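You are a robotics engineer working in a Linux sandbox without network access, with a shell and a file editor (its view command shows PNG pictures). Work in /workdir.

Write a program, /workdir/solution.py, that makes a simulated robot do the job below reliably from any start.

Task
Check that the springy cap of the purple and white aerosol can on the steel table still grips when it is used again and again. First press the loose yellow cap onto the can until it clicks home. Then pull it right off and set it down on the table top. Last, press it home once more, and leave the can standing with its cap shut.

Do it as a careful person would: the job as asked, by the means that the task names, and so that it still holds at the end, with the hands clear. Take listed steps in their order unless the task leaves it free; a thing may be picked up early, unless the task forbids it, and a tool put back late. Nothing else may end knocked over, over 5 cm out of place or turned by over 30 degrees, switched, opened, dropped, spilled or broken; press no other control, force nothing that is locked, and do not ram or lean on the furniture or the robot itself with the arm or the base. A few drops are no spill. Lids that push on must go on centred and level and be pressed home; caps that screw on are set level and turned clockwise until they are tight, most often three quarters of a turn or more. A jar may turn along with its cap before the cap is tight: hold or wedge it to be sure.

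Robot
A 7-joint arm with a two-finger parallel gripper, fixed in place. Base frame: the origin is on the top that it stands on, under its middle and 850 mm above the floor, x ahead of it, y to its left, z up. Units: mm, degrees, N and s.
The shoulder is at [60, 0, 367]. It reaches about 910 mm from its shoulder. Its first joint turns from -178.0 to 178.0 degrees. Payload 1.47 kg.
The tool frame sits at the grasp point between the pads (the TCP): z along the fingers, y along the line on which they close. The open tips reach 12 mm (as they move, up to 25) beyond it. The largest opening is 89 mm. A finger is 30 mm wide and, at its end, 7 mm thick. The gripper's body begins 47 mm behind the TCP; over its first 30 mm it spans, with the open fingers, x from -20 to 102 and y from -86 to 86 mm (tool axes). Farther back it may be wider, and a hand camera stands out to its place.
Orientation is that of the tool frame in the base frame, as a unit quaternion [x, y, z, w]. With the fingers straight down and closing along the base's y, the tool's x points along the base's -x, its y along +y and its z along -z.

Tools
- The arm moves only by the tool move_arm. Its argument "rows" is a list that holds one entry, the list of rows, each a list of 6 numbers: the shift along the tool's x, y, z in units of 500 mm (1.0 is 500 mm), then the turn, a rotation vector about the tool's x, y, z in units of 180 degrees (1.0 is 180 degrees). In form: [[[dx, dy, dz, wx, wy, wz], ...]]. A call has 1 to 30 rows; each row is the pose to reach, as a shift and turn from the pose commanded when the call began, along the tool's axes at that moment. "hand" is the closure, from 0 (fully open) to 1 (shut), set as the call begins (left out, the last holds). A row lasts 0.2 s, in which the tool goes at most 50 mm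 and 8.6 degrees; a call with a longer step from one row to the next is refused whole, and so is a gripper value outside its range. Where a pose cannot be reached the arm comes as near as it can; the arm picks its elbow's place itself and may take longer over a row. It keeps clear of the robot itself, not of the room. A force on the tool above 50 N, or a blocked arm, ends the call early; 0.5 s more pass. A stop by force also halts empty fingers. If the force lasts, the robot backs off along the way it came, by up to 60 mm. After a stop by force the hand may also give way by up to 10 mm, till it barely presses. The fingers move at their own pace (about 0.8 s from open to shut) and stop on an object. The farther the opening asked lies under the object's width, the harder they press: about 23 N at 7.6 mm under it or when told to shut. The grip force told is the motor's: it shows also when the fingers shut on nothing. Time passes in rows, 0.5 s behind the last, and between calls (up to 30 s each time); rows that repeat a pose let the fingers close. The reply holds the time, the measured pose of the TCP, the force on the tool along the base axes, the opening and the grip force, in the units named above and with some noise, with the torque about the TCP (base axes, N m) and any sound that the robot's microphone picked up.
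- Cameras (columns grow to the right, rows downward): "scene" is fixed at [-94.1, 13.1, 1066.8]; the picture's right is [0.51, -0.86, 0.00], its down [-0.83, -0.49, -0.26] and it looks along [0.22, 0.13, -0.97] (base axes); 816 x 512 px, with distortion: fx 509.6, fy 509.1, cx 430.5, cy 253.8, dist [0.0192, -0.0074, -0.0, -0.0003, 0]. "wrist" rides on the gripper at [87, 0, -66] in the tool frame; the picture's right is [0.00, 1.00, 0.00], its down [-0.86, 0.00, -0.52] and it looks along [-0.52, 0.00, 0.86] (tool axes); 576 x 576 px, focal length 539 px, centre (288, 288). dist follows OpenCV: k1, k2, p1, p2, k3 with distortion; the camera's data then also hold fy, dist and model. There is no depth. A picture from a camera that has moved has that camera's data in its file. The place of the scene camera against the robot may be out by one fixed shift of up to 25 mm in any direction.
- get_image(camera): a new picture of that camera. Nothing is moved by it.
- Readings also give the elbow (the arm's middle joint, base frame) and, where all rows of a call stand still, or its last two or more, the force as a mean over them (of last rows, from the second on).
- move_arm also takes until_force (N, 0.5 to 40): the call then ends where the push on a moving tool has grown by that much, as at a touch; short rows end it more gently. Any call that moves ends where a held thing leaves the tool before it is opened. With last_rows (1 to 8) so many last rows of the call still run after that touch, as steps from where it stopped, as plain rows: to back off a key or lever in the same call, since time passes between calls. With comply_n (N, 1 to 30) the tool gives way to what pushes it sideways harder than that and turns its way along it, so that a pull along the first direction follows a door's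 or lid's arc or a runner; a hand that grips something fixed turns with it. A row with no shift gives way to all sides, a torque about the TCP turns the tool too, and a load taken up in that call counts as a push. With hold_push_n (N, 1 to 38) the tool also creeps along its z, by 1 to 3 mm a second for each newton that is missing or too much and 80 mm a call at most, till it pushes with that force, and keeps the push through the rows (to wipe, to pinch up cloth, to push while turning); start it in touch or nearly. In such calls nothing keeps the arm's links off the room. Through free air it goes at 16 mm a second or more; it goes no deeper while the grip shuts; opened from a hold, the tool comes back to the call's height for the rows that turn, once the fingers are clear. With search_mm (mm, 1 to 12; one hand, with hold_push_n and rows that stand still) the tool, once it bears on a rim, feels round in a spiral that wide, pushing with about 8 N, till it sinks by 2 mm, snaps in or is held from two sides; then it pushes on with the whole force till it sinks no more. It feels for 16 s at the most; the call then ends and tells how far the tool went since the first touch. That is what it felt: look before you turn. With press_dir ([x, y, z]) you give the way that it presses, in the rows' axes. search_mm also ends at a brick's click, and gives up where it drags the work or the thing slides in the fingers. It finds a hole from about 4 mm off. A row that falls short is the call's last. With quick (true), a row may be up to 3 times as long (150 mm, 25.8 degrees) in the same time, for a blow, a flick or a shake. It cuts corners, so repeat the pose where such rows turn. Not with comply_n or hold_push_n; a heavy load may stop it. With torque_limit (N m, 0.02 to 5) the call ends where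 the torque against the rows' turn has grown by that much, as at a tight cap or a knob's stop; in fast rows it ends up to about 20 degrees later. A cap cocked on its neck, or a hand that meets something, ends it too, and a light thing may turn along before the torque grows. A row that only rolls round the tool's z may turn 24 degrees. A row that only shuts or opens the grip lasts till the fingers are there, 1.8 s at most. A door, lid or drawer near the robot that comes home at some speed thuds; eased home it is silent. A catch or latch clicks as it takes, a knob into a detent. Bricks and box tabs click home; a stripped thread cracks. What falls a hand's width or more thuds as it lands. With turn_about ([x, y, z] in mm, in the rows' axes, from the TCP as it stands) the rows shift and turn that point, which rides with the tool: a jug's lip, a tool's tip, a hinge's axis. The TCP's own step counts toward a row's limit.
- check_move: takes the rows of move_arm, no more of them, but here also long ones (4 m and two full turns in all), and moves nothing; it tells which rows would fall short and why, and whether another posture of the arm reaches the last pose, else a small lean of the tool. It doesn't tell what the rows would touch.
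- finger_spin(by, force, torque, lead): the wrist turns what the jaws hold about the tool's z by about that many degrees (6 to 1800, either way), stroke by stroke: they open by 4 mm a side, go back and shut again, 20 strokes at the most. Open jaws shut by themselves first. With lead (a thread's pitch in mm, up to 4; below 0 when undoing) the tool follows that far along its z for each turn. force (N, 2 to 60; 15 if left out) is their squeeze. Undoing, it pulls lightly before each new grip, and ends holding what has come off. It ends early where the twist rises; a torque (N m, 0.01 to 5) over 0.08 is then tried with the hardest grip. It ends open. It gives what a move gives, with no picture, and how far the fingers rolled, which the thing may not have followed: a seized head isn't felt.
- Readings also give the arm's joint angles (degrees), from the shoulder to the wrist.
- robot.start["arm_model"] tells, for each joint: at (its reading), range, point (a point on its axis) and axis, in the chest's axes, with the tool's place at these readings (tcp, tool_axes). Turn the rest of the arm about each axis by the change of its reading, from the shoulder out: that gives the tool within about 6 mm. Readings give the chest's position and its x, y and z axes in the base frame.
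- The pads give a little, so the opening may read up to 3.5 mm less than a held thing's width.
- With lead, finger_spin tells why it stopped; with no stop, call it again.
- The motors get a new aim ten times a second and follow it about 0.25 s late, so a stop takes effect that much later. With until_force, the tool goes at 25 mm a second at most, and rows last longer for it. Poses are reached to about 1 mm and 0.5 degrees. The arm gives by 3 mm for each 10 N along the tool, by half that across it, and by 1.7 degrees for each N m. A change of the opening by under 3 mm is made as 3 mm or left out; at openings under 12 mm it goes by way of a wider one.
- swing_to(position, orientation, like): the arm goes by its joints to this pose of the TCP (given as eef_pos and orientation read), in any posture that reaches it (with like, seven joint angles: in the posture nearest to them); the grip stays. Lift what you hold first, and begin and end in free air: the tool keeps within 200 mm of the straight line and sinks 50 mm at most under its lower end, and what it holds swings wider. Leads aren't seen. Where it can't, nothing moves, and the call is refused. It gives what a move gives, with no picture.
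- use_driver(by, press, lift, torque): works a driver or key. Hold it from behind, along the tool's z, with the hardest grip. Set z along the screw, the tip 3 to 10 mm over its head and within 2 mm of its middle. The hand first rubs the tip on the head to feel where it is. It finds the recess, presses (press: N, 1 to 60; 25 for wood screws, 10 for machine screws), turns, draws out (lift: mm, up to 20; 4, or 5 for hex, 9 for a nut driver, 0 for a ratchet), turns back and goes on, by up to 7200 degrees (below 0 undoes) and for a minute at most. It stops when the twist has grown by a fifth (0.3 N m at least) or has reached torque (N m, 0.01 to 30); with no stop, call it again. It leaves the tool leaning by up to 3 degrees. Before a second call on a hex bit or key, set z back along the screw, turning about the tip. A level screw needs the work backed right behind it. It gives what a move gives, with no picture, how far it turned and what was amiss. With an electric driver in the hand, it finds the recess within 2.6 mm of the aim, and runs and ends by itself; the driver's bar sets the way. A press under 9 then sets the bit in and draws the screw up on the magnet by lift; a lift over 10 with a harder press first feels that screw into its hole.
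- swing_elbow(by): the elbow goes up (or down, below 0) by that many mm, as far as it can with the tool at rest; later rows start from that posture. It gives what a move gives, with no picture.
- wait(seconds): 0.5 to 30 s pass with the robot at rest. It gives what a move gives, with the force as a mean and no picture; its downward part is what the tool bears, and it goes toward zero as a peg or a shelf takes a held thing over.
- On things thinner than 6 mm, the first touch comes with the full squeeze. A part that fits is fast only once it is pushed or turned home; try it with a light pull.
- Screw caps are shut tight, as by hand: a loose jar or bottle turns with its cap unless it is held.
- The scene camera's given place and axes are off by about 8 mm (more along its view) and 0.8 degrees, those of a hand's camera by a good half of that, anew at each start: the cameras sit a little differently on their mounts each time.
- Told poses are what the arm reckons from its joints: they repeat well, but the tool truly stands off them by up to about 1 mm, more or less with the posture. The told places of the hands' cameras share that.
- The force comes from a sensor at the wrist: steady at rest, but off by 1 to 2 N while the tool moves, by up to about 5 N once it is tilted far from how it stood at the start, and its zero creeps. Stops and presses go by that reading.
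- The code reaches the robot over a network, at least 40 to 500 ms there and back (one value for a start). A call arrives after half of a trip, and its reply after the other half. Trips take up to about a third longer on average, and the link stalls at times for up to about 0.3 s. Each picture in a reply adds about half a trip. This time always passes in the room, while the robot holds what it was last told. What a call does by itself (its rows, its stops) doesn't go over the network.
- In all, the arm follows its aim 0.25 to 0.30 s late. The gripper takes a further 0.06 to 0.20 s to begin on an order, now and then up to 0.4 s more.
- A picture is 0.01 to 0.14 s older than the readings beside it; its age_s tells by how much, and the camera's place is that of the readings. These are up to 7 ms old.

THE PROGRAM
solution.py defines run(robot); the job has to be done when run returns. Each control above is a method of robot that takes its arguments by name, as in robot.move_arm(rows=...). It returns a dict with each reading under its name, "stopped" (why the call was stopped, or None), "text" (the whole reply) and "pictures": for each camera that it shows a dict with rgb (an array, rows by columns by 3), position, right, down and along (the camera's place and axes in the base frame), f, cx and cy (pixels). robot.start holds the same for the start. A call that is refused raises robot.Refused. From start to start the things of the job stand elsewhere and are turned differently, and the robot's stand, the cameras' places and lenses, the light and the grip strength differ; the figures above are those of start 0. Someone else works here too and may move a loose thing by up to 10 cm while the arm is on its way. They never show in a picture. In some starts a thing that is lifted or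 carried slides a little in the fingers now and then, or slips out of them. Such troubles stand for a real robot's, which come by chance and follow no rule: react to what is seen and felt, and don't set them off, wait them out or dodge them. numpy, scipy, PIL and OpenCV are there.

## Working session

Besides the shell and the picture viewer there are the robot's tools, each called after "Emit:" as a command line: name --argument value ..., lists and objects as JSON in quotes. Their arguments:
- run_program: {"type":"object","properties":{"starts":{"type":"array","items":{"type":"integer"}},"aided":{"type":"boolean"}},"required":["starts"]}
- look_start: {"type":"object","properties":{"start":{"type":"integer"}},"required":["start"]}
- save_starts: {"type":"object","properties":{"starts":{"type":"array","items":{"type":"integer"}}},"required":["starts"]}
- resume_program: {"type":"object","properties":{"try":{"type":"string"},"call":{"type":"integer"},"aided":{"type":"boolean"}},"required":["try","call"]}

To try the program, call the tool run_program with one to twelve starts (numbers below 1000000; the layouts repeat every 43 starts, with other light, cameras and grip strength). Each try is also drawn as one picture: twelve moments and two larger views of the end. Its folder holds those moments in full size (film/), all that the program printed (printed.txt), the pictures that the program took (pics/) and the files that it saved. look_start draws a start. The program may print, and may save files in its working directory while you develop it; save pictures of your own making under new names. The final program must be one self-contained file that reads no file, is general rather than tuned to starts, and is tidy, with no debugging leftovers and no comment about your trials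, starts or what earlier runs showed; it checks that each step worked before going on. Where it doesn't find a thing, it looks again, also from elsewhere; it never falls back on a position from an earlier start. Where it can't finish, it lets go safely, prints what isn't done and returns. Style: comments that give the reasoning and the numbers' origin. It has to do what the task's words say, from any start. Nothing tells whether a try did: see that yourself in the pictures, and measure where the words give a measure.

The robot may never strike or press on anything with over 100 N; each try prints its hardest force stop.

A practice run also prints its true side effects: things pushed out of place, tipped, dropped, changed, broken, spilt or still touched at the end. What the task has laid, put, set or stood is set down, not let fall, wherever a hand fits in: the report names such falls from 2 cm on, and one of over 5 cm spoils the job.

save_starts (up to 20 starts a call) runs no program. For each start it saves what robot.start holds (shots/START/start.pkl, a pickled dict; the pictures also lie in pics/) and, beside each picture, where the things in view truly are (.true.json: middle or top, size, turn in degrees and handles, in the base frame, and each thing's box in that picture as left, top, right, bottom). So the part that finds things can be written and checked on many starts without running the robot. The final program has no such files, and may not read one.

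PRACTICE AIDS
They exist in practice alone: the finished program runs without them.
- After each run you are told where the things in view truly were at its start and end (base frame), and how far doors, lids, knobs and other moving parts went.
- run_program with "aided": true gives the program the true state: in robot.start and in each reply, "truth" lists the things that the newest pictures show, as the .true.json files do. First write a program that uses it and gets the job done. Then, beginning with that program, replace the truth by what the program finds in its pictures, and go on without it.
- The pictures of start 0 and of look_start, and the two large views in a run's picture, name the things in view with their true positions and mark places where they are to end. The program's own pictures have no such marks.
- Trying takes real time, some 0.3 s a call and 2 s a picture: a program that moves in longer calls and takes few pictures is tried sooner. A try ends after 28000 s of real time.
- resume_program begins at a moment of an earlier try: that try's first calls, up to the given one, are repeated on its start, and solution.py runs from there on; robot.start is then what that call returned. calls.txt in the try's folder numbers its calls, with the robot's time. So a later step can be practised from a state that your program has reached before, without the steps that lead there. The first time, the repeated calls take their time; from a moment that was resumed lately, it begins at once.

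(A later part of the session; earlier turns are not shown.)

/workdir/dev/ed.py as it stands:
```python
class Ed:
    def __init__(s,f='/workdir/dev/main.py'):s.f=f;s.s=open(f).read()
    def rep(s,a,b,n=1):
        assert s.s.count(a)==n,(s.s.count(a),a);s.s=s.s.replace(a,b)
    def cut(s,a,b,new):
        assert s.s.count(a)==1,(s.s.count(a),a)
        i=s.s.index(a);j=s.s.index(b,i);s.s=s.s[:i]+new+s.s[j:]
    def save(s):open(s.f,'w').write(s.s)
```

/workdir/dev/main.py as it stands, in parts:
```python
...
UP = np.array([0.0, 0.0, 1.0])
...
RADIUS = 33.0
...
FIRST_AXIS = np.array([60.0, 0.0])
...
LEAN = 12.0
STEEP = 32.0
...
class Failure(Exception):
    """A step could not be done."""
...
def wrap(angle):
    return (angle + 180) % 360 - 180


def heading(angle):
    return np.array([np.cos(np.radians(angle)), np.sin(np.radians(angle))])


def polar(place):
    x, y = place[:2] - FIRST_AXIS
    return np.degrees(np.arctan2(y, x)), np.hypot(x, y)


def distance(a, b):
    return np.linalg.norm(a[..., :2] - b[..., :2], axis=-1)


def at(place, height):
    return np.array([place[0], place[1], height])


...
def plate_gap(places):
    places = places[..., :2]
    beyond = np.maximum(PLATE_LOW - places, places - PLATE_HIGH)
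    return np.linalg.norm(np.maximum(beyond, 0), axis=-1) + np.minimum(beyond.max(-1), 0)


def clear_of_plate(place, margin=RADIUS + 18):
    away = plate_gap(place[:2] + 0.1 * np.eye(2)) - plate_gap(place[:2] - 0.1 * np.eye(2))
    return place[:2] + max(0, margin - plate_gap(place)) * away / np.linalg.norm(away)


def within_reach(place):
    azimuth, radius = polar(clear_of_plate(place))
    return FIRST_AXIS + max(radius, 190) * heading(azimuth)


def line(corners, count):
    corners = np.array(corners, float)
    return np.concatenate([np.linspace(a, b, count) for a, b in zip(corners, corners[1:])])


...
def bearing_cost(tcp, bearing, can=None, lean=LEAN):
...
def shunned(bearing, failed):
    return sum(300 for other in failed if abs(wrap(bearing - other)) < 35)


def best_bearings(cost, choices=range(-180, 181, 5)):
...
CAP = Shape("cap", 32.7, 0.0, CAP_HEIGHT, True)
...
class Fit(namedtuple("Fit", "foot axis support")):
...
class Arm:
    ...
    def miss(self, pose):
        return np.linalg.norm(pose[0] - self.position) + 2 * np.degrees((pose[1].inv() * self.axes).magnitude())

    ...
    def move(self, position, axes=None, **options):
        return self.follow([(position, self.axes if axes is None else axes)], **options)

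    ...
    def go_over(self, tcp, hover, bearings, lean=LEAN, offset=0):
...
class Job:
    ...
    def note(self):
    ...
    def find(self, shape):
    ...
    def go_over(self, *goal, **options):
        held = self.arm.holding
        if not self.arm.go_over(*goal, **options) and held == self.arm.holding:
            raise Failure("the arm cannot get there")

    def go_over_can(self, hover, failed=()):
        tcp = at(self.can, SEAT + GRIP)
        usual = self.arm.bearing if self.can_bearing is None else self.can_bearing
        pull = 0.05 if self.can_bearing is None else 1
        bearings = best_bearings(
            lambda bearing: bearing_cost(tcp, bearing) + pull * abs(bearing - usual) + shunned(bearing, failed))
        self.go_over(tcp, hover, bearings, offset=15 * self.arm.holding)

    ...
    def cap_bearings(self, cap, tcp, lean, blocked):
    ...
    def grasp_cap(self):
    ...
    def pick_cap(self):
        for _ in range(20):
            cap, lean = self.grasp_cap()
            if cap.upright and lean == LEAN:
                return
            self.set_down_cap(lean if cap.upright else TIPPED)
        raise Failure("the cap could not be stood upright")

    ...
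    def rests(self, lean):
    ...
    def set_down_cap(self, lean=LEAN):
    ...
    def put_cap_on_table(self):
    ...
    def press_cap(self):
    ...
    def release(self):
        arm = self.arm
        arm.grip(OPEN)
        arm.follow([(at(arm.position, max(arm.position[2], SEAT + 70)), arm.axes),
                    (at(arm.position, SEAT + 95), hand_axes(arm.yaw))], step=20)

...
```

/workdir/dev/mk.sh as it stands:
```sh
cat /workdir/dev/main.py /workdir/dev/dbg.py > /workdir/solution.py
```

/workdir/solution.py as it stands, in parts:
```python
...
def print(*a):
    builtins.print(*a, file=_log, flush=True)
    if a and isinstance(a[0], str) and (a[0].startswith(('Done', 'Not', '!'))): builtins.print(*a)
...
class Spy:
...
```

```bash
cd /workdir/dev; cut -c1-200 ../runs/075_start25/log.txt | sed -n '/^7[5-9] /,/^92 /p' | grep -v "seated None"; echo; cut -c1-220 ../runs/075_start26/log.txt | sed -n '/^30 /,/^43 /p;/^64 /,/^105 /p' | grep -v "seated None\|can None"
```

```text
75 t138 press_cap/pick_cap/grasp_cap [275.5 107.9  95.1] F [ 0.4  0.3 -0.2] w 88.8 g 0.0   
76 t141 press_cap/pick_cap/grasp_cap [275.3 107.9  32.8] F [ 0.   0.3 -0. ] w 88.8 g 0.0   
77 t143 press_cap/pick_cap/grasp_cap/grip [275.3 107.8  33. ] F [0.1 0.4 0.4] w 61.1 g 5.4   
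78 t145 press_cap/pick_cap/grasp_cap [274.3 108.1  78.4] F [ 0.   0.2 -0.1] w 60.8 g 4.4   
79 t148 press_cap/go_over/draw_in [251.8  95.9 319.4] F [ 0.4  0.1 -0.1] w 60.5 g 5.9 [ 12 -54   2 160  14  78  73]  
80 t149 press_cap/go_over/swing_to [ 188.5 -137.9  319.9] F [0.  0.5 0.1] w 60.5 g 5.3 [-11 -62 -33 156 -18  89  62]  
82 t151 press_cap/go_over [ 169.6 -130.3  304.7] F [0.  0.2 0.2] w 60.5 g 5.3 [-15 -67 -33 160 -20  90  61]  
83 press_cap/line_up PIC wrist [('aer', [172.0, -108.0, 115.0], 0), ('lid', [169.0, -126.0, 257.0], 0)]
     held [ 167.  -134.1  233.1] [-0.   0.2] sup [1.  0.9 0.  0.9]
     can [ 169.5 -116.6    3.7] [-0.   0.3] sup [0.2 1.  0.8 0.9 0.4 1.  0.3 0.5]
     diff [ -2.5 -18.5  29.5]
84 t154 press_cap/line_up [ 172.8 -111.5  293.4] F [0.1 0.3 0. ] w 65.3 g 17.8   
85 press_cap/line_up PIC wrist [('aer', [172.0, -108.0, 115.0], 0), ('lid', [173.0, -108.0, 246.0], 0)]
     held [ 170.2 -114.4  220.2] [-0.  0.] sup [1.  0.9 0.  0.9]
     can [ 169.6 -116.3    4.2] [0.  0.3] sup [0.  0.8 0.8 0.8 0.4 0.8 0.3 0.9]
     diff [ 0.7  0.9 16. ]
86 t158 press_cap [ 172.5 -113.   277.4] F [-0.3  0.5  0.4] w 65.3 g 27.9  stopped in row 14: the force on the tool changed by as much as w ['heard: snap']
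87 t160 press_cap/release/grip [ 172.5 -113.   277.4] F [-0.2  0.2  0.2] w 88.8 g 0.0   
88 t161 press_cap/release [ 172.3 -112.7  294.6] F [-0.2  0.4  0.2] w 88.8 g 0.2   
89 return_can/grip_can/over_shut_can PIC wrist [('aer', [172.0, -108.0, 115.0], 0), ('lid', [172.0, -108.0, 230.0], 0)]
     can [ 169.3 -116.4    4. ] [0.  0.3] sup [0.  0.8 0.8 0.8 0.4 0.9 0.3 0.9]
     seated [ 169.3 -114.4  202.1] [ 0.1 -0.9] sup [0.9 0.9 1.  0.7]
     diff [-0.   1.  -1.9]
90 t163 return_can/grip_can [ 169.  -115.3  290.4] F [-0.3  0.5 -0.1] w 88.8 g 0.1   
91 t167 return_can/grip_can [ 169.4 -115.3  233.2] F [ 0.   0.2 -0.1] w 88.8 g 0.1   
92 t168 return_can/grip_can/grip [ 169.5 -115.6  234.1] F [0.8 0.3 1.2] w 65.6 g 27.2   

30 pull_cap/plan_route/reaches CHECK would fall short: row 14 (row 14: the arm would meet the robot's body; short by 9.0 mm and 203.0 degrees; another posture of the a
31 pull_cap/plan_route/reaches CHECK would fall short: row 14 (row 14: the arm would meet the robot's body; short by 9.0 mm and 207.0 degrees; another posture of the a
32 pull_cap/plan_route/reaches CHECK would fall short: row 13 (row 13: the arm would meet the robot's body; short by 10.0 mm and 216.0 degrees; another posture of the 
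33 pull_cap/plan_route/reaches CHECK would fall short: row 13 (row 13: the arm would meet the robot's body; short by 10.0 mm and 220.0 degrees; another posture of the 
34 pull_cap/plan_route/reaches CHECK would fall short: row 14 (row 14: the arm would meet the robot's body; short by 8.0 mm and 210.0 degrees; another posture of the a
35 pull_cap/plan_route/reaches CHECK would fall short: row 14 (row 14: the arm would meet the robot's body; short by 8.0 mm and 212.0 degrees; another posture of the a
36 pull_cap/plan_route/reaches CHECK would fall short: row 14 (row 14: the arm would meet the robot's body; short by 9.0 mm and 202.0 degrees; another posture of the a
37 pull_cap/plan_route/reaches CHECK would fall short: row 13 (row 13: the arm would meet the robot's body; short by 10.0 mm and 223.0 degrees; another posture of the 
38 pull_cap/plan_route/reaches CHECK would fall short: row 13 (row 13: the arm would meet the robot's body; short by 10.0 mm and 213.0 degrees; another posture of the 
39 pull_cap/plan_route/reaches CHECK would fall short: row 13 (row 13: the arm would meet the robot's body; short by 9.0 mm and 190.0 degrees; another posture of the a
40 pull_cap/plan_route/reaches CHECK would fall short: row 14 (row 14: the arm would meet the robot's body; short by 9.0 mm and 210.0 degrees; another posture of the a
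41 pull_cap/plan_route/reaches CHECK would fall short: row 14 (row 14: the arm would meet the robot's body; short by 8.0 mm and 203.0 degrees; another posture of the a
42 pull_cap/plan_route/reaches CHECK would fall short: row 13 (row 13: the arm would meet the robot's body; short by 9.0 mm and 201.0 degrees; another posture of the a
     route [349.7 201.3] -180 -> [177. 200.] -135
44 t54 pull_cap/lift [349.6 201.3 242.1] F [ 0.1 -0.5 -5. ] w 64.4 g 25.5   
45 t54 pull_cap/carry [349.6 201.5 242.8] F [ 0.2 -0.5 -5. ] w 64.4 g 25.3   
46 t56 pull_cap/carry [331.1 187.6 242.1] F [ 0.4 -0.5 -5. ] w 64.4 g 26.0   
47 t56 pull_cap/carry [309.8 174.1 241.3] F [ 0.4 -0.5 -5. ] w 64.4 g 25.4   
48 t58 pull_cap/carry [291.4 159.7 242.7] F [ 0.5 -0.3 -5.3] w 64.4 g 25.2   
49 t58 pull_cap/carry [271.2 147.3 242.4] F [ 0.5 -0.4 -5.1] w 64.4 g 25.3   
50 t60 pull_cap/carry [252.1 141.  241.4] F [ 0.7 -0.6 -4.9] w 64.4 g 25.1   
51 t61 pull_cap/carry [233.8 156.  242.4] F [ 0.3 -0.3 -4.9] w 64.4 g 24.9   
52 t62 pull_cap/carry [213.5 170.5 242.5] F [ 0.6 -0.6 -5.1] w 64.4 g 25.4   
53 t63 pull_cap/carry [196.5 184.7 242.2] F [ 0.5 -0.4 -5.1] w 64.4 g 25.0   
54 t64 pull_cap/carry [176.3 200.1 241.8] F [ 0.9 -0.3 -5.4] w 64.4 g 25.2   
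55 t66 pull_cap/rub/stand_can [176.6 200.2 233.3] F [ 0.4 -0.3 -5. ] w 64.4 g 25.4  stopped in row 7: the force on the tool changed by as much as wa 
56 t68 pull_cap/rub [176.3 200.4 237.2] F [ 0.4 -0.4 -5.1] w 64.4 g 25.7   
57 t70 pull_cap/rub [171.6 199.5 249.9] F [ 0.3 -0.3 -5.2] w 64.4 g 25.5   
     push 5.0 0.0 -0.1
58 t72 pull_cap/rub [177.9 199.9 237.5] F [ 0.  -0.7 -5.5] w 64.4 g 25.0   
59 t74 pull_cap/rub [169.4 201.  250.3] F [ 0.8 -0.3 -5. ] w 64.4 g 25.4   
     push 7.5 0.0 0.3
60 t76 pull_cap/rub [174.9 199.9 237.4] F [ 0.3 -0.4 -5.1] w 64.4 g 25.1   
61 t79 pull_cap/rub [167.2 201.  250.2] F [ 2.3 -0.5 -5.9] w 64.4 g 25.4   
     push 10.0 0.0 1.9
62 t80 pull_cap/rub [171.5 200.3 237.9] F [ 0.3 -0.3 -5.1] w 64.4 g 24.9   
63 t83 pull_cap/rub [165.8 199.  248.3] F [ 3.7 -0.3 -7. ] w 64.4 g 24.9   
     push 12.5 0.0 3.2
64 t84 pull_cap/rub [168.6 200.7 238.7] F [ 0.6 -0.6  0.2] w 64.4 g 25.2   ['heard: pop']
64 t84 pull_cap/rub [168.6 200.7 238.7] F [ 0.6 -0.6  0.2] w 64.4 g 25.2   ['heard: pop']
65 t86 pull_cap [168.6 200.1 304.9] F [ 0.6 -0.2 -0.5] w 64.4 g 14.3   
65 t86 pull_cap [168.6 200.1 304.9] F [ 0.6 -0.2 -0.5] w 64.4 g 14.3   
66 pull_cap/note PIC wrist [('aer', [169.0, 199.0, 115.0], 0), ('lid', [169.0, 200.0, 302.0], 1)]
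66 pull_cap/note PIC wrist [('aer', [169.0, 199.0, 115.0], 0), ('lid', [169.0, 200.0, 302.0], 1)]
     can [170.8 200.2  -3.3] [ 0.1 -0. ] sup [0.  0.3 0.8 0.6 1.  0.4 0.5 0.9]
     can [170.8 200.2  -3.3] [ 0.1 -0. ] sup [0.  0.3 0.8 0.6 1.  0.4 0.5 0.9]
67 t88 put_cap_on_table/set_down_cap/lower_cap/go_over/draw_in [168.5 200.8 320.4] F [ 0.5 -0.4 -0.4] w 64.4 g 14.6 [ 28 -64  18 163  28  77 107]  
67 t88 put_cap_on_table/set_down_cap/lower_cap/go_over/draw_in [168.5 200.8 320.4] F [ 0.5 -0.4 -0.4] w 64.4 g 14.6 [ 28 -64  18 163  28  77 107]  
68 t89 put_cap_on_table/set_down_cap/lower_cap/go_over/swing_to [209.4 150.4 320. ] F [ 0.4 -0.3 -0.4] w 64.4 g 14.5 [ 32 -54   0 159  12  78  69]  
68 t89 put_cap_on_table/set_down_cap/lower_cap/go_over/swing_to [209.4 150.4 320. ] F [ 0.4 -0.3 -0.4] w 64.4 g 14.5 [ 32 -54   0 159  12  78  69]  
70 t91 put_cap_on_table/set_down_cap/lower_cap/go_over [277.2 221.6 269.3] F [ 0.5 -0.4 -0.3] w 64.4 g 14.5 [ 33 -26   5 151  16  58  68]  
70 t91 put_cap_on_table/set_down_cap/lower_cap/go_over [277.2 221.6 269.3] F [ 0.5 -0.4 -0.3] w 64.4 g 14.5 [ 33 -26   5 151  16  58  68]  
71 put_cap_on_table/set_down_cap/lower_cap PIC wrist [('aer', [169.0, 199.0, 115.0], 0), ('lid', [277.0, 222.0, 267.0], 1)]
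71 put_cap_on_table/set_down_cap/lower_cap PIC wrist [('aer', [169.0, 199.0, 115.0], 0), ('lid', [277.0, 222.0, 267.0], 1)]
     held [278.2 224.3 232.6] [-0.8  1.2] sup [1.  0.9 0.2 0.5]
     held [278.2 224.3 232.6] [-0.8  1.2] sup [1.  0.9 0.2 0.5]
72 t100 put_cap_on_table/set_down_cap/lower_cap [278.3 218.   72.4] F [ 0.3 -0.2 -0.3] w 64.4 g 14.8   
72 t100 put_cap_on_table/set_down_cap/lower_cap [278.3 218.   72.4] F [ 0.3 -0.2 -0.3] w 64.4 g 14.8   
73 t102 put_cap_on_table/set_down_cap/lower_cap [278.  218.9  51.7] F [0.5 0.2 0.2] w 64.4 g 14.4  stopped in row 7: the force on the tool changed by as much as wa 
73 t102 put_cap_on_table/set_down_cap/lower_cap [278.  218.9  51.7] F [0.5 0.2 0.2] w 64.4 g 14.4  stopped in row 7: the force on the tool changed by as much as wa 
74 t104 put_cap_on_table/set_down_cap/grip [277.9 218.1  51.6] F [ 0.5 -0.1 -0.2] w 88.8 g 0.1   
74 t104 put_cap_on_table/set_down_cap/grip [277.9 218.1  51.6] F [ 0.5 -0.1 -0.2] w 88.8 g 0.1   
75 t106 put_cap_on_table/set_down_cap [277.8 217.7 139.9] F [ 0.3 -0.2 -0.6] w 88.8 g 0.0   
75 t106 put_cap_on_table/set_down_cap [277.8 217.7 139.9] F [ 0.3 -0.2 -0.6] w 88.8 g 0.0   
76 put_cap_on_table/set_down_cap/note PIC wrist [('aer', [169.0, 199.0, 115.0], 0), ('lid', [278.0, 218.0, 30.0], 0)]
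76 put_cap_on_table/set_down_cap/note PIC wrist [('aer', [169.0, 199.0, 115.0], 0), ('lid', [278.0, 218.0, 30.0], 0)]
     cap 0.99 [278.9 221.1  -4.9] [-0.1 -0.1] sup [0.2 1.  1.  1. ]
     cap 0.99 [278.9 221.1  -4.9] [-0.1 -0.1] sup [0.2 1.  1.  1. ]
78 t108 press_cap/pick_cap/grasp_cap/go_over [278.7 221.9 270.4] F [ 0.4 -0.4  0. ] w 88.8 g 0.1 [ 35 -25   3 151  15  58  68]  
78 t108 press_cap/pick_cap/grasp_cap/go_over [278.7 221.9 270.4] F [ 0.4 -0.4  0. ] w 88.8 g 0.1 [ 35 -25   3 151  15  58  68]  
79 t114 press_cap/pick_cap/grasp_cap [279.9 221.1 140. ] F [ 0.3 -0.4 -0.2] w 88.8 g 0.0   
79 t114 press_cap/pick_cap/grasp_cap [279.9 221.1 140. ] F [ 0.3 -0.4 -0.2] w 88.8 g 0.0   
80 press_cap/pick_cap/grasp_cap/note PIC wrist [('aer', [169.0, 199.0, 115.0], 0), ('lid', [278.0, 218.0, 30.0], 0)]
80 press_cap/pick_cap/grasp_cap/note PIC wrist [('aer', [169.0, 199.0, 115.0], 0), ('lid', [278.0, 218.0, 30.0], 0)]
     cap 0.99 [278.8 221.   -4.8] [-0.1 -0.1] sup [0.2 1.  1.  1. ]
     cap 0.99 [278.8 221.   -4.8] [-0.1 -0.1] sup [0.2 1.  1.  1. ]
81 t116 press_cap/pick_cap/grasp_cap [278.9 221.7  94.6] F [ 0.4 -0.2 -0.7] w 88.8 g 0.1   
81 t116 press_cap/pick_cap/grasp_cap [278.9 221.7  94.6] F [ 0.4 -0.2 -0.7] w 88.8 g 0.1   
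82 t120 press_cap/pick_cap/grasp_cap [280.9 222.7  42.7] F [ 0.1 -0.9  1.5] w 89.2 g 0.9  stopped in row 3: the force on the tool changed by as much as wa 
82 t120 press_cap/pick_cap/grasp_cap [280.9 222.7  42.7] F [ 0.1 -0.9  1.5] w 89.2 g 0.9  stopped in row 3: the force on the tool changed by as much as wa 
83 t121 press_cap/pick_cap/grasp_cap/let_go/grip [280.9 222.7  42.7] F [ 0.1 -1.   1.6] w 89.2 g 0.8   
83 t121 press_cap/pick_cap/grasp_cap/let_go/grip [280.9 222.7  42.7] F [ 0.1 -1.   1.6] w 89.2 g 0.8   
84 press_cap/pick_cap/grasp_cap/find PIC scene [('aer', [169.0, 199.0, 115.0], 0), ('lid', [278.0, 218.0, 30.0], 0)]
84 press_cap/pick_cap/grasp_cap/find PIC scene [('aer', [169.0, 199.0, 115.0], 0), ('lid', [278.0, 218.0, 30.0], 0)]
85 t124 press_cap/pick_cap/grasp_cap/find/draw_in [208.9 150.8 319.4] F [ 0.1 -0.4 -0.3] w 88.8 g 0.0   
85 t124 press_cap/pick_cap/grasp_cap/find/draw_in [208.9 150.8 319.4] F [ 0.1 -0.4 -0.3] w 88.8 g 0.0   
86 t128 press_cap/pick_cap/grasp_cap/find/swing_to [ 85.1 213.9 319.8] F [-0.3 -0.7 -0.3] w 88.8 g 0.0 [ 95 -54   1 159 -12  77 -75]  
86 t128 press_cap/pick_cap/grasp_cap/find/swing_to [ 85.1 213.9 319.8] F [-0.3 -0.7 -0.3] w 88.8 g 0.0 [ 95 -54   1 159 -12  77 -75]  
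87 press_cap/pick_cap/grasp_cap/find/note PIC wrist [('aer', [169.0, 199.0, 115.0], 0), ('lid', [278.0, 218.0, 30.0], 0)]
87 press_cap/pick_cap/grasp_cap/find/note PIC wrist [('aer', [169.0, 199.0, 115.0], 0), ('lid', [278.0, 218.0, 30.0], 0)]
     can [167.7 193.4  -3.8] [-0.1  0.2] sup [0.6 0.7 0.7 0.6 0.9 1.  0.8 0.9]
     can [167.7 193.4  -3.8] [-0.1  0.2] sup [0.6 0.7 0.7 0.6 0.9 1.  0.8 0.9]
     cap 0.00 None
     cap 0.00 None
88 press_cap/pick_cap/grasp_cap/find PIC scene [('aer', [169.0, 199.0, 115.0], 0), ('lid', [278.0, 218.0, 30.0], 0)]
88 press_cap/pick_cap/grasp_cap/find PIC scene [('aer', [169.0, 199.0, 115.0], 0), ('lid', [278.0, 218.0, 30.0], 0)]
89 t129 press_cap/pick_cap/grasp_cap/find/swing_to [101.  210.8 319.8] F [-0.4 -0.8 -0.1] w 88.8 g 0.2 [ 91 -54   0 159 -12  77 -75]  
89 t129 press_cap/pick_cap/grasp_cap/find/swing_to [101.  210.8 319.8] F [-0.4 -0.8 -0.1] w 88.8 g 0.2 [ 91 -54   0 159 -12  77 -75]  
90 press_cap/pick_cap/grasp_cap/find/note PIC wrist [('aer', [169.0, 199.0, 115.0], 0), ('lid', [278.0, 218.0, 30.0], 0)]
90 press_cap/pick_cap/grasp_cap/find/note PIC wrist [('aer', [169.0, 199.0, 115.0], 0), ('lid', [278.0, 218.0, 30.0], 0)]
     can [167.1 193.7  -3.5] [-0.1  0.2] sup [0.6 0.7 0.7 0.6 0.8 0.9 0.8 0.8]
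     can [167.1 193.7  -3.5] [-0.1  0.2] sup [0.6 0.7 0.7 0.6 0.8 0.9 0.8 0.8]
     cap 0.00 None
     cap 0.00 None
91 press_cap/pick_cap/grasp_cap/find PIC scene [('aer', [169.0, 199.0, 115.0], 0), ('lid', [278.0, 218.0, 30.0], 0)]
91 press_cap/pick_cap/grasp_cap/find PIC scene [('aer', [169.0, 199.0, 115.0], 0), ('lid', [278.0, 218.0, 30.0], 0)]
92 t134 press_cap/pick_cap/grasp_cap/find/swing_to [253.4  94.1 319.9] F [ 0.5 -0.3 -0.4] w 88.8 g 0.1 [ 12 -54   1 159  13  78  74]  
92 t134 press_cap/pick_cap/grasp_cap/find/swing_to [253.4  94.1 319.9] F [ 0.5 -0.3 -0.4] w 88.8 g 0.1 [ 12 -54   1 159  13  78  74]  
93 press_cap/pick_cap/grasp_cap/find/note PIC wrist [('aer', [169.0, 199.0, 115.0], 0), ('lid', [278.0, 218.0, 30.0], 0)]
93 press_cap/pick_cap/grasp_cap/find/note PIC wrist [('aer', [169.0, 199.0, 115.0], 0), ('lid', [278.0, 218.0, 30.0], 0)]
     can [171.8 199.7  -2.7] [ 0.1 -0.1] sup [0.9 1.  0.8 0.9 1.  1.  0.8 1. ]
     can [171.8 199.7  -2.7] [ 0.1 -0.1] sup [0.9 1.  0.8 0.9 1.  1.  0.8 1. ]
     cap 0.99 [280.3 218.7  -3.7] [ 0. -0.] sup [0.3 0.6 1.  1. ]
     cap 0.99 [280.3 218.7  -3.7] [ 0. -0.] sup [0.3 0.6 1.  1. ]
94 t137 press_cap/pick_cap/grasp_cap/go_over/swing_to [187.9 127.1 319.5] F [-0.6 -0.7  0.1] w 88.8 g 0.1 [ 44 -51   0 156   0  87   0]  
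94 t137 press_cap/pick_cap/grasp_cap/go_over/swing_to [187.9 127.1 319.5] F [-0.6 -0.7  0.1] w 88.8 g 0.1 [ 44 -51   0 156   0  87   0]  
96 t139 press_cap/pick_cap/grasp_cap/go_over [280.4 218.5 270.2] F [-0.3 -0.6 -0.3] w 88.8 g 0.0 [ 43 -17   2 142   0  67   0]  
96 t139 press_cap/pick_cap/grasp_cap/go_over [280.4 218.5 270.2] F [-0.3 -0.6 -0.3] w 88.8 g 0.0 [ 43 -17   2 142   0  67   0]  
97 t145 press_cap/pick_cap/grasp_cap [280.1 218.  140. ] F [-0.4 -0.5  0. ] w 88.8 g 0.1   
97 t145 press_cap/pick_cap/grasp_cap [280.1 218.  140. ] F [-0.4 -0.5  0. ] w 88.8 g 0.1   
98 press_cap/pick_cap/grasp_cap/note PIC wrist [('aer', [169.0, 199.0, 115.0], 0), ('lid', [278.0, 218.0, 30.0], 0)]
98 press_cap/pick_cap/grasp_cap/note PIC wrist [('aer', [169.0, 199.0, 115.0], 0), ('lid', [278.0, 218.0, 30.0], 0)]
     cap 0.98 [272.8 219.7  -4.9] [ 0.2 -0.2] sup [0.1 0.9 1.  1. ]
     cap 0.98 [272.8 219.7  -4.9] [ 0.2 -0.2] sup [0.1 0.9 1.  1. ]
99 t147 press_cap/pick_cap/grasp_cap [273.2 220.1  95.4] F [-0.  -0.2 -0.7] w 88.8 g 0.0   
99 t147 press_cap/pick_cap/grasp_cap [273.2 220.1  95.4] F [-0.  -0.2 -0.7] w 88.8 g 0.0   
100 t150 press_cap/pick_cap/grasp_cap [272.5 219.7  32.6] F [-0.3 -0.4 -0.4] w 88.8 g 0.0   
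100 t150 press_cap/pick_cap/grasp_cap [272.5 219.7  32.6] F [-0.3 -0.4 -0.4] w 88.8 g 0.0   
101 t152 press_cap/pick_cap/grasp_cap/grip [272.4 219.7  32.7] F [-0.5 -0.5 -0. ] w 61.2 g 5.5   
101 t152 press_cap/pick_cap/grasp_cap/grip [272.4 219.7  32.7] F [-0.5 -0.5 -0. ] w 61.2 g 5.5   
102 t154 press_cap/pick_cap/grasp_cap [273.4 219.5  78.6] F [-1.  -0.6 -0.6] w 61.2 g 4.8   
102 t154 press_cap/pick_cap/grasp_cap [273.4 219.5  78.6] F [-1.  -0.6 -0.6] w 61.2 g 4.8   
103 t157 press_cap/go_over/draw_in [185.7 129.2 319. ] F [-0.3 -0.4 -0.3] w 61.2 g 5.4 [ 43 -51   2 156   1  86  -1]  
103 t157 press_cap/go_over/draw_in [185.7 129.2 319. ] F [-0.3 -0.4 -0.3] w 61.2 g 5.4 [ 43 -51   2 156   1  86  -1]  
104 t160 press_cap/go_over/swing_to [176.  207.4 319.9] F [ 0.5 -0.3 -0.7] w 61.2 g 5.2 [ 49 -57   2 162  13  69 115]  
104 t160 press_cap/go_over/swing_to [176.  207.4 319.9] F [ 0.5 -0.3 -0.7] w 61.2 g 5.2 [ 49 -57   2 162  13  69 115]  
106 t161 press_cap/go_over [176.8 185.3 304.5] F [ 0.3 -0.2 -0.4] w 61.2 g 5.0 [ 47 -62   0 166  12  70 113]  
106 t161 press_cap/go_over [176.8 185.3 304.5] F [ 0.3 -0.2 -0.4] w 61.2 g 5.0 [ 47 -62   0 166  12  70 113]  
107 press_cap/line_up PIC wrist [('aer', [169.0, 199.0, 115.0], 0), ('lid', [178.0, 184.0, 302.0], 0)]
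107 press_cap/line_up PIC wrist [('aer', [169.0, 199.0, 115.0], 0), ('lid', [178.0, 184.0, 302.0], 0)]
     held [180.  184.9 268.5] [0.  0.1] sup [1.  0.9 0.3 0.9]
     held [180.  184.9 268.5] [0.  0.1] sup [1.  0.9 0.3 0.9]
     can [171.1 200.7  -3.6] [ 0. -0.] sup [0.1 0.6 0.8 0.7 1.  0.3 0.4 0.8]
     can [171.1 200.7  -3.6] [ 0. -0.] sup [0.1 0.6 0.8 0.7 1.  0.3 0.4 0.8]
     diff [  8.9 -15.7  72.1]
     diff [  8.9 -15.7  72.1]
108 t164 press_cap/line_up [167.9 201.1 250.5] F [ 0.4 -0.2 -0.7] w 65.2 g 15.0   
108 t164 press_cap/line_up [167.9 201.1 250.5] F [ 0.4 -0.2 -0.7] w 65.2 g 15.0   
109 press_cap/line_up PIC wrist [('aer', [169.0, 199.0, 115.0], 0), ('lid', [169.0, 199.0, 249.0], 0)]
109 press_cap/line_up PIC wrist [('aer', [169.0, 199.0, 115.0], 0), ('lid', [169.0, 199.0, 249.0], 0)]
     held [170.8 201.2 214.7] [-0.1  0.6] sup [0.7 0.9 0.3 0.9]
     held [170.8 201.2 214.7] [-0.1  0.6] sup [0.7 0.9 0.3 0.9]
     can [170.6 201.4  -4. ] [ 0.1 -0.2] sup [0.1 0.5 0.8 0.7 0.9 0.4 0.5 1. ]
     can [170.6 201.4  -4. ] [ 0.1 -0.2] sup [0.1 0.5 0.8 0.7 0.9 0.4 0.5 1. ]
     diff [-0.1  0.4 18.7]
     diff [-0.1  0.4 18.7]
110 t168 press_cap [168.8 202.2 232. ] F [ 0.2 -0.8  0. ] w 65.6 g 27.9  stopped in row 17: the force on the tool changed by as much as w ['heard: snap']
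110 t168 press_cap [168.8 202.2 232. ] F [ 0.2 -0.8  0. ] w 65.6 g 27.9  stopped in row 17: the force on the tool changed by as much as w ['heard: snap']
111 t170 press_cap/release/grip [167.9 201.2 231.6] F [ 0.3 -0.2 -0.6] w 88.8 g 0.0   
111 t170 press_cap/release/grip [167.9 201.2 231.6] F [ 0.3 -0.2 -0.6] w 88.8 g 0.0   
112 t171 press_cap/release [168.2 200.9 295.6] F [ 0.4 -0.3 -0.6] w 88.8 g 0.0   
112 t171 press_cap/release [168.2 200.9 295.6] F [ 0.4 -0.3 -0.6] w 88.8 g 0.0   
113 return_can/grip_can/over_shut_can PIC wrist [('aer', [169.0, 199.0, 115.0], 0), ('lid', [169.0, 199.0, 230.0], 0)]
113 return_can/grip_can/over_shut_can PIC wrist [('aer', [169.0, 199.0, 115.0], 0), ('lid', [169.0, 199.0, 230.0], 0)]
     can [170.9 201.3  -4.1] [-0. -0.] sup [0.  0.4 0.8 0.6 0.9 0.6 0.5 1. ]
     can [170.9 201.3  -4.1] [-0. -0.] sup [0.  0.4 0.8 0.6 0.9 0.6 0.5 1. ]
     seated [170.8 201.9 194.5] [ 0.1 -0.9] sup [0.9 1.  1.  1. ]
     seated [170.8 201.9 194.5] [ 0.1 -0.9] sup [0.9 1.  1.  1. ]
     diff [-0.1  0.7 -1.4]
     diff [-0.1  0.7 -1.4]
114 t173 return_can/grip_can [171.  201.8 289.6] F [ 0.  -0.3 -0.6] w 88.8 g 0.1   
114 t173 return_can/grip_can [171.  201.8 289.6] F [ 0.  -0.3 -0.6] w 88.8 g 0.1   
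115 t176 return_can/grip_can [170.9 201.2 233.3] F [ 0.4 -0.1 -0.7] w 88.8 g 0.0   
115 t176 return_can/grip_can [170.9 201.2 233.3] F [ 0.4 -0.1 -0.7] w 88.8 g 0.0   
116 t178 return_can/grip_can/grip [170.4 200.7 233.7] F [-0.4 -0.7  0.2] w 65.6 g 26.7   
116 t178 return_can/grip_can/grip [170.4 200.7 233.7] F [-0.4 -0.7  0.2] w 65.6 g 26.7   
117 t180 return_can/lift [171.  200.9 243.4] F [ 0.3 -0.2 -5.7] w 65.6 g 26.8   
117 t180 return_can/lift [171.  200.9 243.4] F [ 0.3 -0.2 -5.7] w 65.6 g 26.8   
118 t181 return_can/carry [176.8 200.1 243.1] F [ 0.5  0.  -5.6] w 65.6 g 26.8   
118 t181 return_can/carry [176.8 200.1 243.1] F [ 0.5  0.  -5.6] w 65.6 g 26.8   
119 t182 return_can/carry [195.8 185.6 243.8] F [ 0.4 -0.1 -5.7] w 65.6 g 26.8   
119 t182 return_can/carry [195.8 185.6 243.8] F [ 0.4 -0.1 -5.7] w 65.6 g 26.8   
120 t183 return_can/carry [214.4 169.8 243.2] F [ 0.3 -0.1 -5.7] w 65.6 g 26.8   
120 t183 return_can/carry [214.4 169.8 243.2] F [ 0.3 -0.1 -5.7] w 65.6 g 26.8   
121 t184 return_can/carry [233.2 155.5 243.1] F [ 0.1  0.  -5.5] w 65.6 g 26.8   
121 t184 return_can/carry [233.2 155.5 243.1] F [ 0.1  0.  -5.5] w 65.6 g 26.8   
122 t185 return_can/carry [252.9 141.3 243.9] F [ 0.3 -0.2 -5.4] w 65.6 g 26.6   
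122 t185 return_can/carry [252.9 141.3 243.9] F [ 0.3 -0.2 -5.4] w 65.6 g 26.6   
123 t186 return_can/carry [270.8 147.5 243.1] F [ 0.3 -0.3 -5.4] w 65.6 g 26.7   
123 t186 return_can/carry [270.8 147.5 243.1] F [ 0.3 -0.3 -5.4] w 65.6 g 26.7   
124 t187 return_can/carry [291.2 160.3 243.8] F [ 0.1 -0.2 -5.3] w 65.6 g 26.8   
124 t187 return_can/carry [291.2 160.3 243.8] F [ 0.1 -0.2 -5.3] w 65.6 g 26.8   
125 t188 return_can/carry [310.1 174.2 243. ] F [ 0.2 -0.4 -5.6] w 65.6 g 26.5   
125 t188 return_can/carry [310.1 174.2 243. ] F [ 0.2 -0.4 -5.6] w 65.6 g 26.5   
126 t189 return_can/carry [330.3 187.5 243.3] F [ 0.2  0.  -5.7] w 65.6 g 26.7   
126 t189 return_can/carry [330.3 187.5 243.3] F [ 0.2  0.  -5.7] w 65.6 g 26.7   
127 t190 return_can/carry [350.1 201.3 243.1] F [ 0.3 -0.3 -5.6] w 65.6 g 26.9   
127 t190 return_can/carry [350.1 201.3 243.1] F [ 0.3 -0.3 -5.6] w 65.6 g 26.9   
128 t193 return_can/stand_can [350.6 201.9 233.5] F [ 0.5  0.3 -3.6] w 65.2 g 26.5  stopped in row 12: the force on the tool changed by as much as w 
128 t193 return_can/stand_can [350.6 201.9 233.5] F [ 0.5  0.3 -3.6] w 65.2 g 26.5  stopped in row 12: the force on the tool changed by as much as w 
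129 t195 return_can/release/grip [350.3 200.9 233.5] F [ 0.3 -0.1 -1. ] w 88.8 g 0.0   
129 t195 return_can/release/grip [350.3 200.9 233.5] F [ 0.3 -0.1 -1. ] w 88.8 g 0.0   
130 t196 return_can/release [349.3 200.3 294.8] F [ 0.1 -0.4 -0.7] w 88.8 g 0.1   
130 t196 return_can/release [349.3 200.3 294.8] F [ 0.1 -0.4 -0.7] w 88.8 g 0.1   
131 over_shut_can PIC wrist [('aer', [346.0, 201.0, 115.0], 0), ('lid', [346.0, 201.0, 230.0], 0)]
131 over_shut_can PIC wrist [('aer', [346.0, 201.0, 115.0], 0), ('lid', [346.0, 201.0, 230.0], 0)]
     can [348.8 197.8  -4.9] [0.  0.3] sup [0.  0.5 0.8 0.8 0.7 0.5 0.5 0.9]
     can [348.8 197.8  -4.9] [0.  0.3] sup [0.  0.5 0.8 0.8 0.7 0.5 0.5 0.9]
     seated [348.9 198.8 194.5] [-0.5 -0.1] sup [0.6 1.  0.9 1. ]
     seated [348.9 198.8 194.5] [-0.5 -0.1] sup [0.6 1.  0.9 1. ]
     diff [ 0.1 -0.2 -0.6]
     diff [ 0.1 -0.2 -0.6]
Done
Done
132 t198 draw_in [265.5 142.8 319.4] F [ 0.2 -0.4 -0.5] w 88.8 g 0.0   
132 t198 draw_in [265.5 142.8 319.4] F [ 0.2 -0.4 -0.5] w 88.8 g 0.0   
```

```bash
cd /workdir/dev; cat > e1.py <<'EOF'
from ed import Ed
e=Ed()
e.cut('    def rows(self, poses):','    def miss(self, pose):','''    def rows(self, poses):
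        back, rows = self.axes.inv(), [[0] * 6]
        for place, axes in poses:
            turn = (back * axes).as_rotvec() / np.pi
            if np.linalg.norm(turn - rows[-1][3:]) > 1.2:
                turn *= 1 - 2 / np.linalg.norm(turn)
            rows.append(np.r_[back.apply(place - self.position) / 500, turn].tolist())
        return [rows[1:]]

''')
e.cut('    def cap_bearings(self','    def grasp_cap(self):','''    def cap_bearings(self, cap, tcp, lean, blocked):
        def cost(bearing):
            quarters = wrap(polar(tcp)[0] + bearing - cap.yaw) / 90
            awkward = (0, 70, 35)[abs(round(quarters))] + 1200 * (quarters - round(quarters)) ** 2
            return (bearing_cost(tcp, bearing, self.can, lean) + awkward * cap.lying
                    + 0.05 * abs(bearing - self.arm.bearing) + shunned(bearing, blocked))

        return best_bearings(cost, 40 if lean == STEEP else 180)

''')
e.rep('''def best_bearings(cost, choices=range(-180, 181, 5)):
    costs = {bearing: cost(bearing) for bearing in choices}''','''def best_bearings(cost, limit=180):
    costs = {bearing: cost(bearing) for bearing in range(-limit, limit + 1, 5)}''')
e.rep('''            self.go_over(tcp, max(hover, 270), self.cap_bearings(aim, tcp, lean, blocked), lean, offset)
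            if not arm.move(''','''            bearings = self.cap_bearings(aim, tcp, lean, blocked)
            if not arm.go_over(tcp, max(hover, 270), bearings, lean, offset):
                blocked += bearings
                continue
            if not arm.move(''')
e.cut('''            quarters = round(wrap(arm.yaw - cap.yaw) / 90) * cap.lying''','''            rise = 0 if cap.upright''','''            if np.linalg.norm(cap.middle - aim.middle) > 25 or abs(cap.axis @ aim.axis) < 0.95:
                continue
            yaw = arm.yaw
            by_ends = cap.lying and round((yaw - cap.yaw) / 90) % 2
''')
e.cut('''                self.release()
                if not self.note()[CAP]:
                    self.find(CAP)
                self.pick_cap()
            if self.set_down_cap():''','''            if self.set_down_cap():
                return
        raise Failure("the cap could not be set down")''','''                self.pick_cap()
''')
e.cut('    def go_over(self, *goal, **options):','    def go_over_can(','')
e.rep('''        self.go_over(tcp, hover, bearings, offset=15 * self.arm.holding)
''','''        held = self.arm.holding
        if not self.arm.go_over(tcp, hover, bearings, offset=15 * held) and held == self.arm.holding:
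            raise Failure("the arm cannot get over the can")
''')
e.rep("at(20 * normal, 0)","at(15 * normal, 0)")
e.save()
EOF
python3 e1.py; sed -n '/def grasp_cap/,/def pick_cap/p;/def put_cap_on/,/# -- pressing/p' main.py; sh mk.sh; cat > x6.py <<'EOF'

def run(robot):
    robot = Spy(robot); job = Job(robot); job.can = np.array(CAN0, float); job.homes = [np.array(h, float) for h in HOMES]; job.cap = Fit(at(HOMES[0], 0), UP, None)
    try:
        job.note()[CAP] or job.find(CAP); job.put_cap_on_table(); job.press_cap(); print('Done')
    except Failure as e: print('Not', e)
EOF
cat x6.py >> ../solution.py; echo "CAN0=(170,112);HOMES=[(230,100),(339,-87)]" >> ../solution.py
```

```text
    def grasp_cap(self):
        arm, blocked = self.arm, []
        for _ in range(8):
            if arm.opening < OPEN:
                arm.grip(OPEN)
            aim = self.cap
            floor = max(level for level in (0, PLATE_TOP, SEAT) if level < aim.middle[2])
            hover = min(floor + 140, SEAT + 95)
            lean, offset = (STEEP, 45) if polar(aim.middle)[1] < 150 else (LEAN, 0)
            tcp = at(aim.middle if floor else clear_of_plate(aim.middle, 26), floor + GRIP)
            bearings = self.cap_bearings(aim, tcp, lean, blocked)
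            if not arm.go_over(tcp, max(hover, 270), bearings, lean, offset):
                blocked += bearings
                continue
            if not arm.move(at(arm.position, hover), until_force=10):
                blocked.append(arm.bearing)
                continue
            cap = self.note()[CAP]
            if not cap:
                self.find(CAN)
                self.find(CAP)
                continue
            if np.linalg.norm(cap.middle - aim.middle) > 25 or abs(cap.axis @ aim.axis) < 0.95:
                continue
            yaw = arm.yaw
            by_ends = cap.lying and round((yaw - cap.yaw) / 90) % 2
            rise = 0 if cap.upright else 6 if abs(cap.axis[2]) < 0.3 and not by_ends else 18
            middle = cap.middle - 6 * cap.axis * (not by_ends)
            tcp = at(middle if floor else clear_of_plate(middle, 26), floor + GRIP + rise)
            arm.move(at(tcp[:2] + 0.6 * offset * heading(yaw), floor + 95), hand_axes(yaw, lean), settle=2)
            free = arm.force
            if arm.move(tcp, hand_axes(yaw, lean), until_force=8, settle=2) and arm.force[2] - free[2] < 2:
                arm.grip(LIGHT - 4 * by_ends)
                clear = tcp if floor else tcp + at(clear_of_plate(middle) - middle[:2], 0)
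                if arm.follow([(clear + 2 * UP, arm.axes), (clear + 45 * UP, arm.axes)], step=20) and arm.holding:
                    self.homes = self.homes or [within_reach(clear), within_reach(self.can)]
                    return cap, lean
            else:
                blocked.append(arm.bearing)
            self.let_go()
            self.find(CAP)
        raise Failure("the cap could not be picked up")

    def pick_cap(self):
    def put_cap_on_table(self):
        for _ in range(8):
            if not self.arm.holding:
                self.pick_cap()
            if self.set_down_cap():
                return
        raise Failure("the cap could not be set down")

    # -- pressing
```

Emit:
resume_program --try "075_start40" --call 75 --aided true

```text
start 40: the program ran to its end; ended at 410 s after 145 calls; force stops 0; side effects: tile foam can was pushed out of place; picture: runs/076_start40/film.png
truly, at the start (base frame, mm): aerosol can middle [344.0, -89.0, 115.0], turned -112.0 degrees; white hand towel middle [398.0, 107.0, 272.0], its own corners [[397.0, 198.0, 73.0], [406.0, 13.0, 75.0], [408.0, 10.0, 107.0], [407.0, 198.0, 107.0]], 5% lying open; lid middle [230.0, 100.0, 30.0], turned -90.0 degrees
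truly, at the end (base frame, mm): aerosol can middle [170.0, 109.0, 115.0], turned 180.0 degrees; lid middle [170.0, 109.0, 230.0], turned 124.0 degrees; white hand towel middle [398.0, 108.0, 272.0], its own corners [[398.0, 194.0, 72.0], [410.0, 8.0, 78.0], [410.0, 15.0, 105.0], [406.0, 204.0, 108.0]], 5% lying open; nail brush middle [365.0, 59.0, 15.0], turned -79.0 degrees
truly, parts that move: lever of the door to the golf den turns from 0 (shut) to 40 (open) degrees: -0 at the start, -0 to -0 on the way, -0 at the end
Done
```

```bash
cd /workdir/dev; python3 brief.py 076; cut -c1-170 ../runs/076_start40/log.txt | grep -v "can None\|seated None" | head -24
```

```text
076_start40 t 409 pics 25 16:STOP@put_cap_on_table/pick_cap/set_down_cap 17:TIP 25:STOP@put_cap_on_table/pick_cap/grasp_cap 27:F 43:thud@lower_cap[272, 25, 207] 43:LOST@put_cap_on_table/set_down_cap/lower_cap 65:TIP 85:TIP 95:F 107:F 143:PRESS+ Done
1 note PIC wrist [('aer', [170.0, 110.0, 115.0], 0), ('lid', [222.0, 25.0, 33.0], 90)]
     can [165.6 111.4  -1.6] [0.1 0.1] sup [0.  0.7 0.5 0.5 0.6 0.  0.  1. ]
     cap 1.00 [193.7  19.9  34.2] [56.  11.9] sup [0.9 0.8 0.7 0.7]
3 t107 put_cap_on_table/pick_cap/grasp_cap/go_over [223.2  26.3 270.1] F [ 0.2 -0.1  0.6] w 88.4 g 0.1 [  4 -54   2 166   4  80  10]  
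4 t113 put_cap_on_table/pick_cap/grasp_cap [222.9  26.2 140.3] F [ 0.4 -0.1  0.5] w 88.4 g 0.0   
5 put_cap_on_table/pick_cap/grasp_cap/note PIC wrist [('aer', [170.0, 110.0, 115.0], 0), ('lid', [222.0, 25.0, 33.0], 90)]
     cap 0.97 [194.1  19.4  35.2] [56.1 11.7] sup [1.  0.9 0.4 0.8]
6 t115 put_cap_on_table/pick_cap/grasp_cap [217.3  24.   94.5] F [ 0.5  0.  -0.2] w 88.4 g 0.2   
7 t118 put_cap_on_table/pick_cap/grasp_cap [217.9  24.2  38.9] F [-0.   0.1  0.1] w 88.4 g 0.1   
8 t120 put_cap_on_table/pick_cap/grasp_cap/grip [217.8  24.3  39. ] F [-0.1 -0.1  0.6] w 61.2 g 4.2   
9 t122 put_cap_on_table/pick_cap/grasp_cap [217.8  24.6  84.7] F [-0.1  0.1  0. ] w 61.2 g 3.9   
10 t124 put_cap_on_table/pick_cap/set_down_cap/lower_cap/go_over/draw_in [217.3  24.2 319.5] F [ 0.1 -0.2 -0.4] w 61.2 g 3.4 [  8 -57  -2 159   1  90  12]  
11 t126 put_cap_on_table/pick_cap/set_down_cap/lower_cap/go_over/swing_to [268.7 -10.4 320.1] F [-0.1  0.5 -0.2] w 61.2 g 4.2 [ -8 -54  -6 159   7  78  70]  
13 t128 put_cap_on_table/pick_cap/set_down_cap/lower_cap/go_over [295.2 -12.2 270.2] F [-0.1  0.1 -0.7] w 61.2 g 4.7 [ -8 -43  -5 162   8  65  68]  
14 t136 put_cap_on_table/pick_cap/set_down_cap/lower_cap [296.1 -12.   87.8] F [-0.6 -1.6  1.3] w 61.2 g 4.7   
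15 t139 put_cap_on_table/pick_cap/set_down_cap/lower_cap [294.9 -12.3  41.5] F [-0.7 -1.9  1.7] w 60.8 g 3.4  stopped in row 11: the force on the tool changed by as much 
16 t141 put_cap_on_table/pick_cap/set_down_cap [294.9  -2.5  37.2] F [-0.8 -2.   1.6] w 61.2 g 4.1  stopped in row 7: the force on the tool changed by as much as wa 
17 t143 put_cap_on_table/pick_cap/set_down_cap/grip [294.3  -2.2  36.5] F [-0.8 -1.5  1.7] w 88.8 g 0.1   
18 t146 put_cap_on_table/pick_cap/set_down_cap [293.8  -2.4 139.8] F [0.  0.6 0. ] w 88.8 g 0.0   
19 put_cap_on_table/pick_cap/set_down_cap/note PIC wrist [('aer', [170.0, 110.0, 115.0], 0), ('lid', [287.0, 35.0, 30.0], 0)]
     cap 0.98 [286.9  33.3   1.5] [0.1 0.1] sup [0.2 1.  1.  1. ]
21 t149 put_cap_on_table/pick_cap/grasp_cap/go_over [287.5  33.1 270. ] F [-0.2  0.5 -0.1] w 88.8 g 0.0 [ 39 -55 -39 162 -20  70  89]  
22 t155 put_cap_on_table/pick_cap/grasp_cap [287.4  32.5 139.8] F [-0.3  0.3  0.1] w 88.8 g 0.1   
23 put_cap_on_table/pick_cap/grasp_cap/note PIC wrist [('aer', [170.0, 110.0, 115.0], 0), ('lid', [287.0, 35.0, 30.0], 0)]
```

```bash
cd /workdir/dev; cat > e1.py <<'EOF'
from ed import Ed
e=Ed()
e.cut('def within_reach(place):','def line(corners','''def resting_places(cap, can):
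    azimuth, radius = polar(cap)
    return [clear_of_plate(FIRST_AXIS + max(radius, 190) * heading(each)) for each in np.linspace(azimuth, polar(can)[0], 6)]


''')
e.rep("min(12 * k + max(0, 110","min(6 * k + max(0, 110")
e.rep("        self.homes = None\n","        self.rests = []\n")
e.rep("self.homes = self.homes or [within_reach(clear), within_reach(self.can)]","self.rests = self.rests or resting_places(clear, self.can)")
e.rep('''    def rests(self, lean):
        places = [place for place in np.linspace(*self.homes, 6) if plate_gap(place) > RADIUS + 15 and polar(place)[1] > 160]
        if lean != LEAN:
            places += [clear_of_plate(place, 105) for place in places]
''','''    def free_rests(self, lean):
        places = self.rests + [clear_of_plate(place, 105) for place in self.rests if lean != LEAN]
''')
e.rep("distance(place, self.homes[0])","distance(place, places[0])")
e.rep("for choice in self.rests(lean))","for choice in self.free_rests(lean))")
e.rep("        self.homes[1], self.can_bearing = within_reach(arm.position), arm.bearing\n","        self.can_bearing = arm.bearing\n")
e.rep("arm.bearing, self.homes):","arm.bearing, self.rests):")
e.rep("self.arm.holding and self.homes and","self.arm.holding and self.rests and")
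e.save()
EOF
python3 e1.py; grep -n homes main.py; sh mk.sh; cp main.py main_v6c.py
```

```text
(no output)
```

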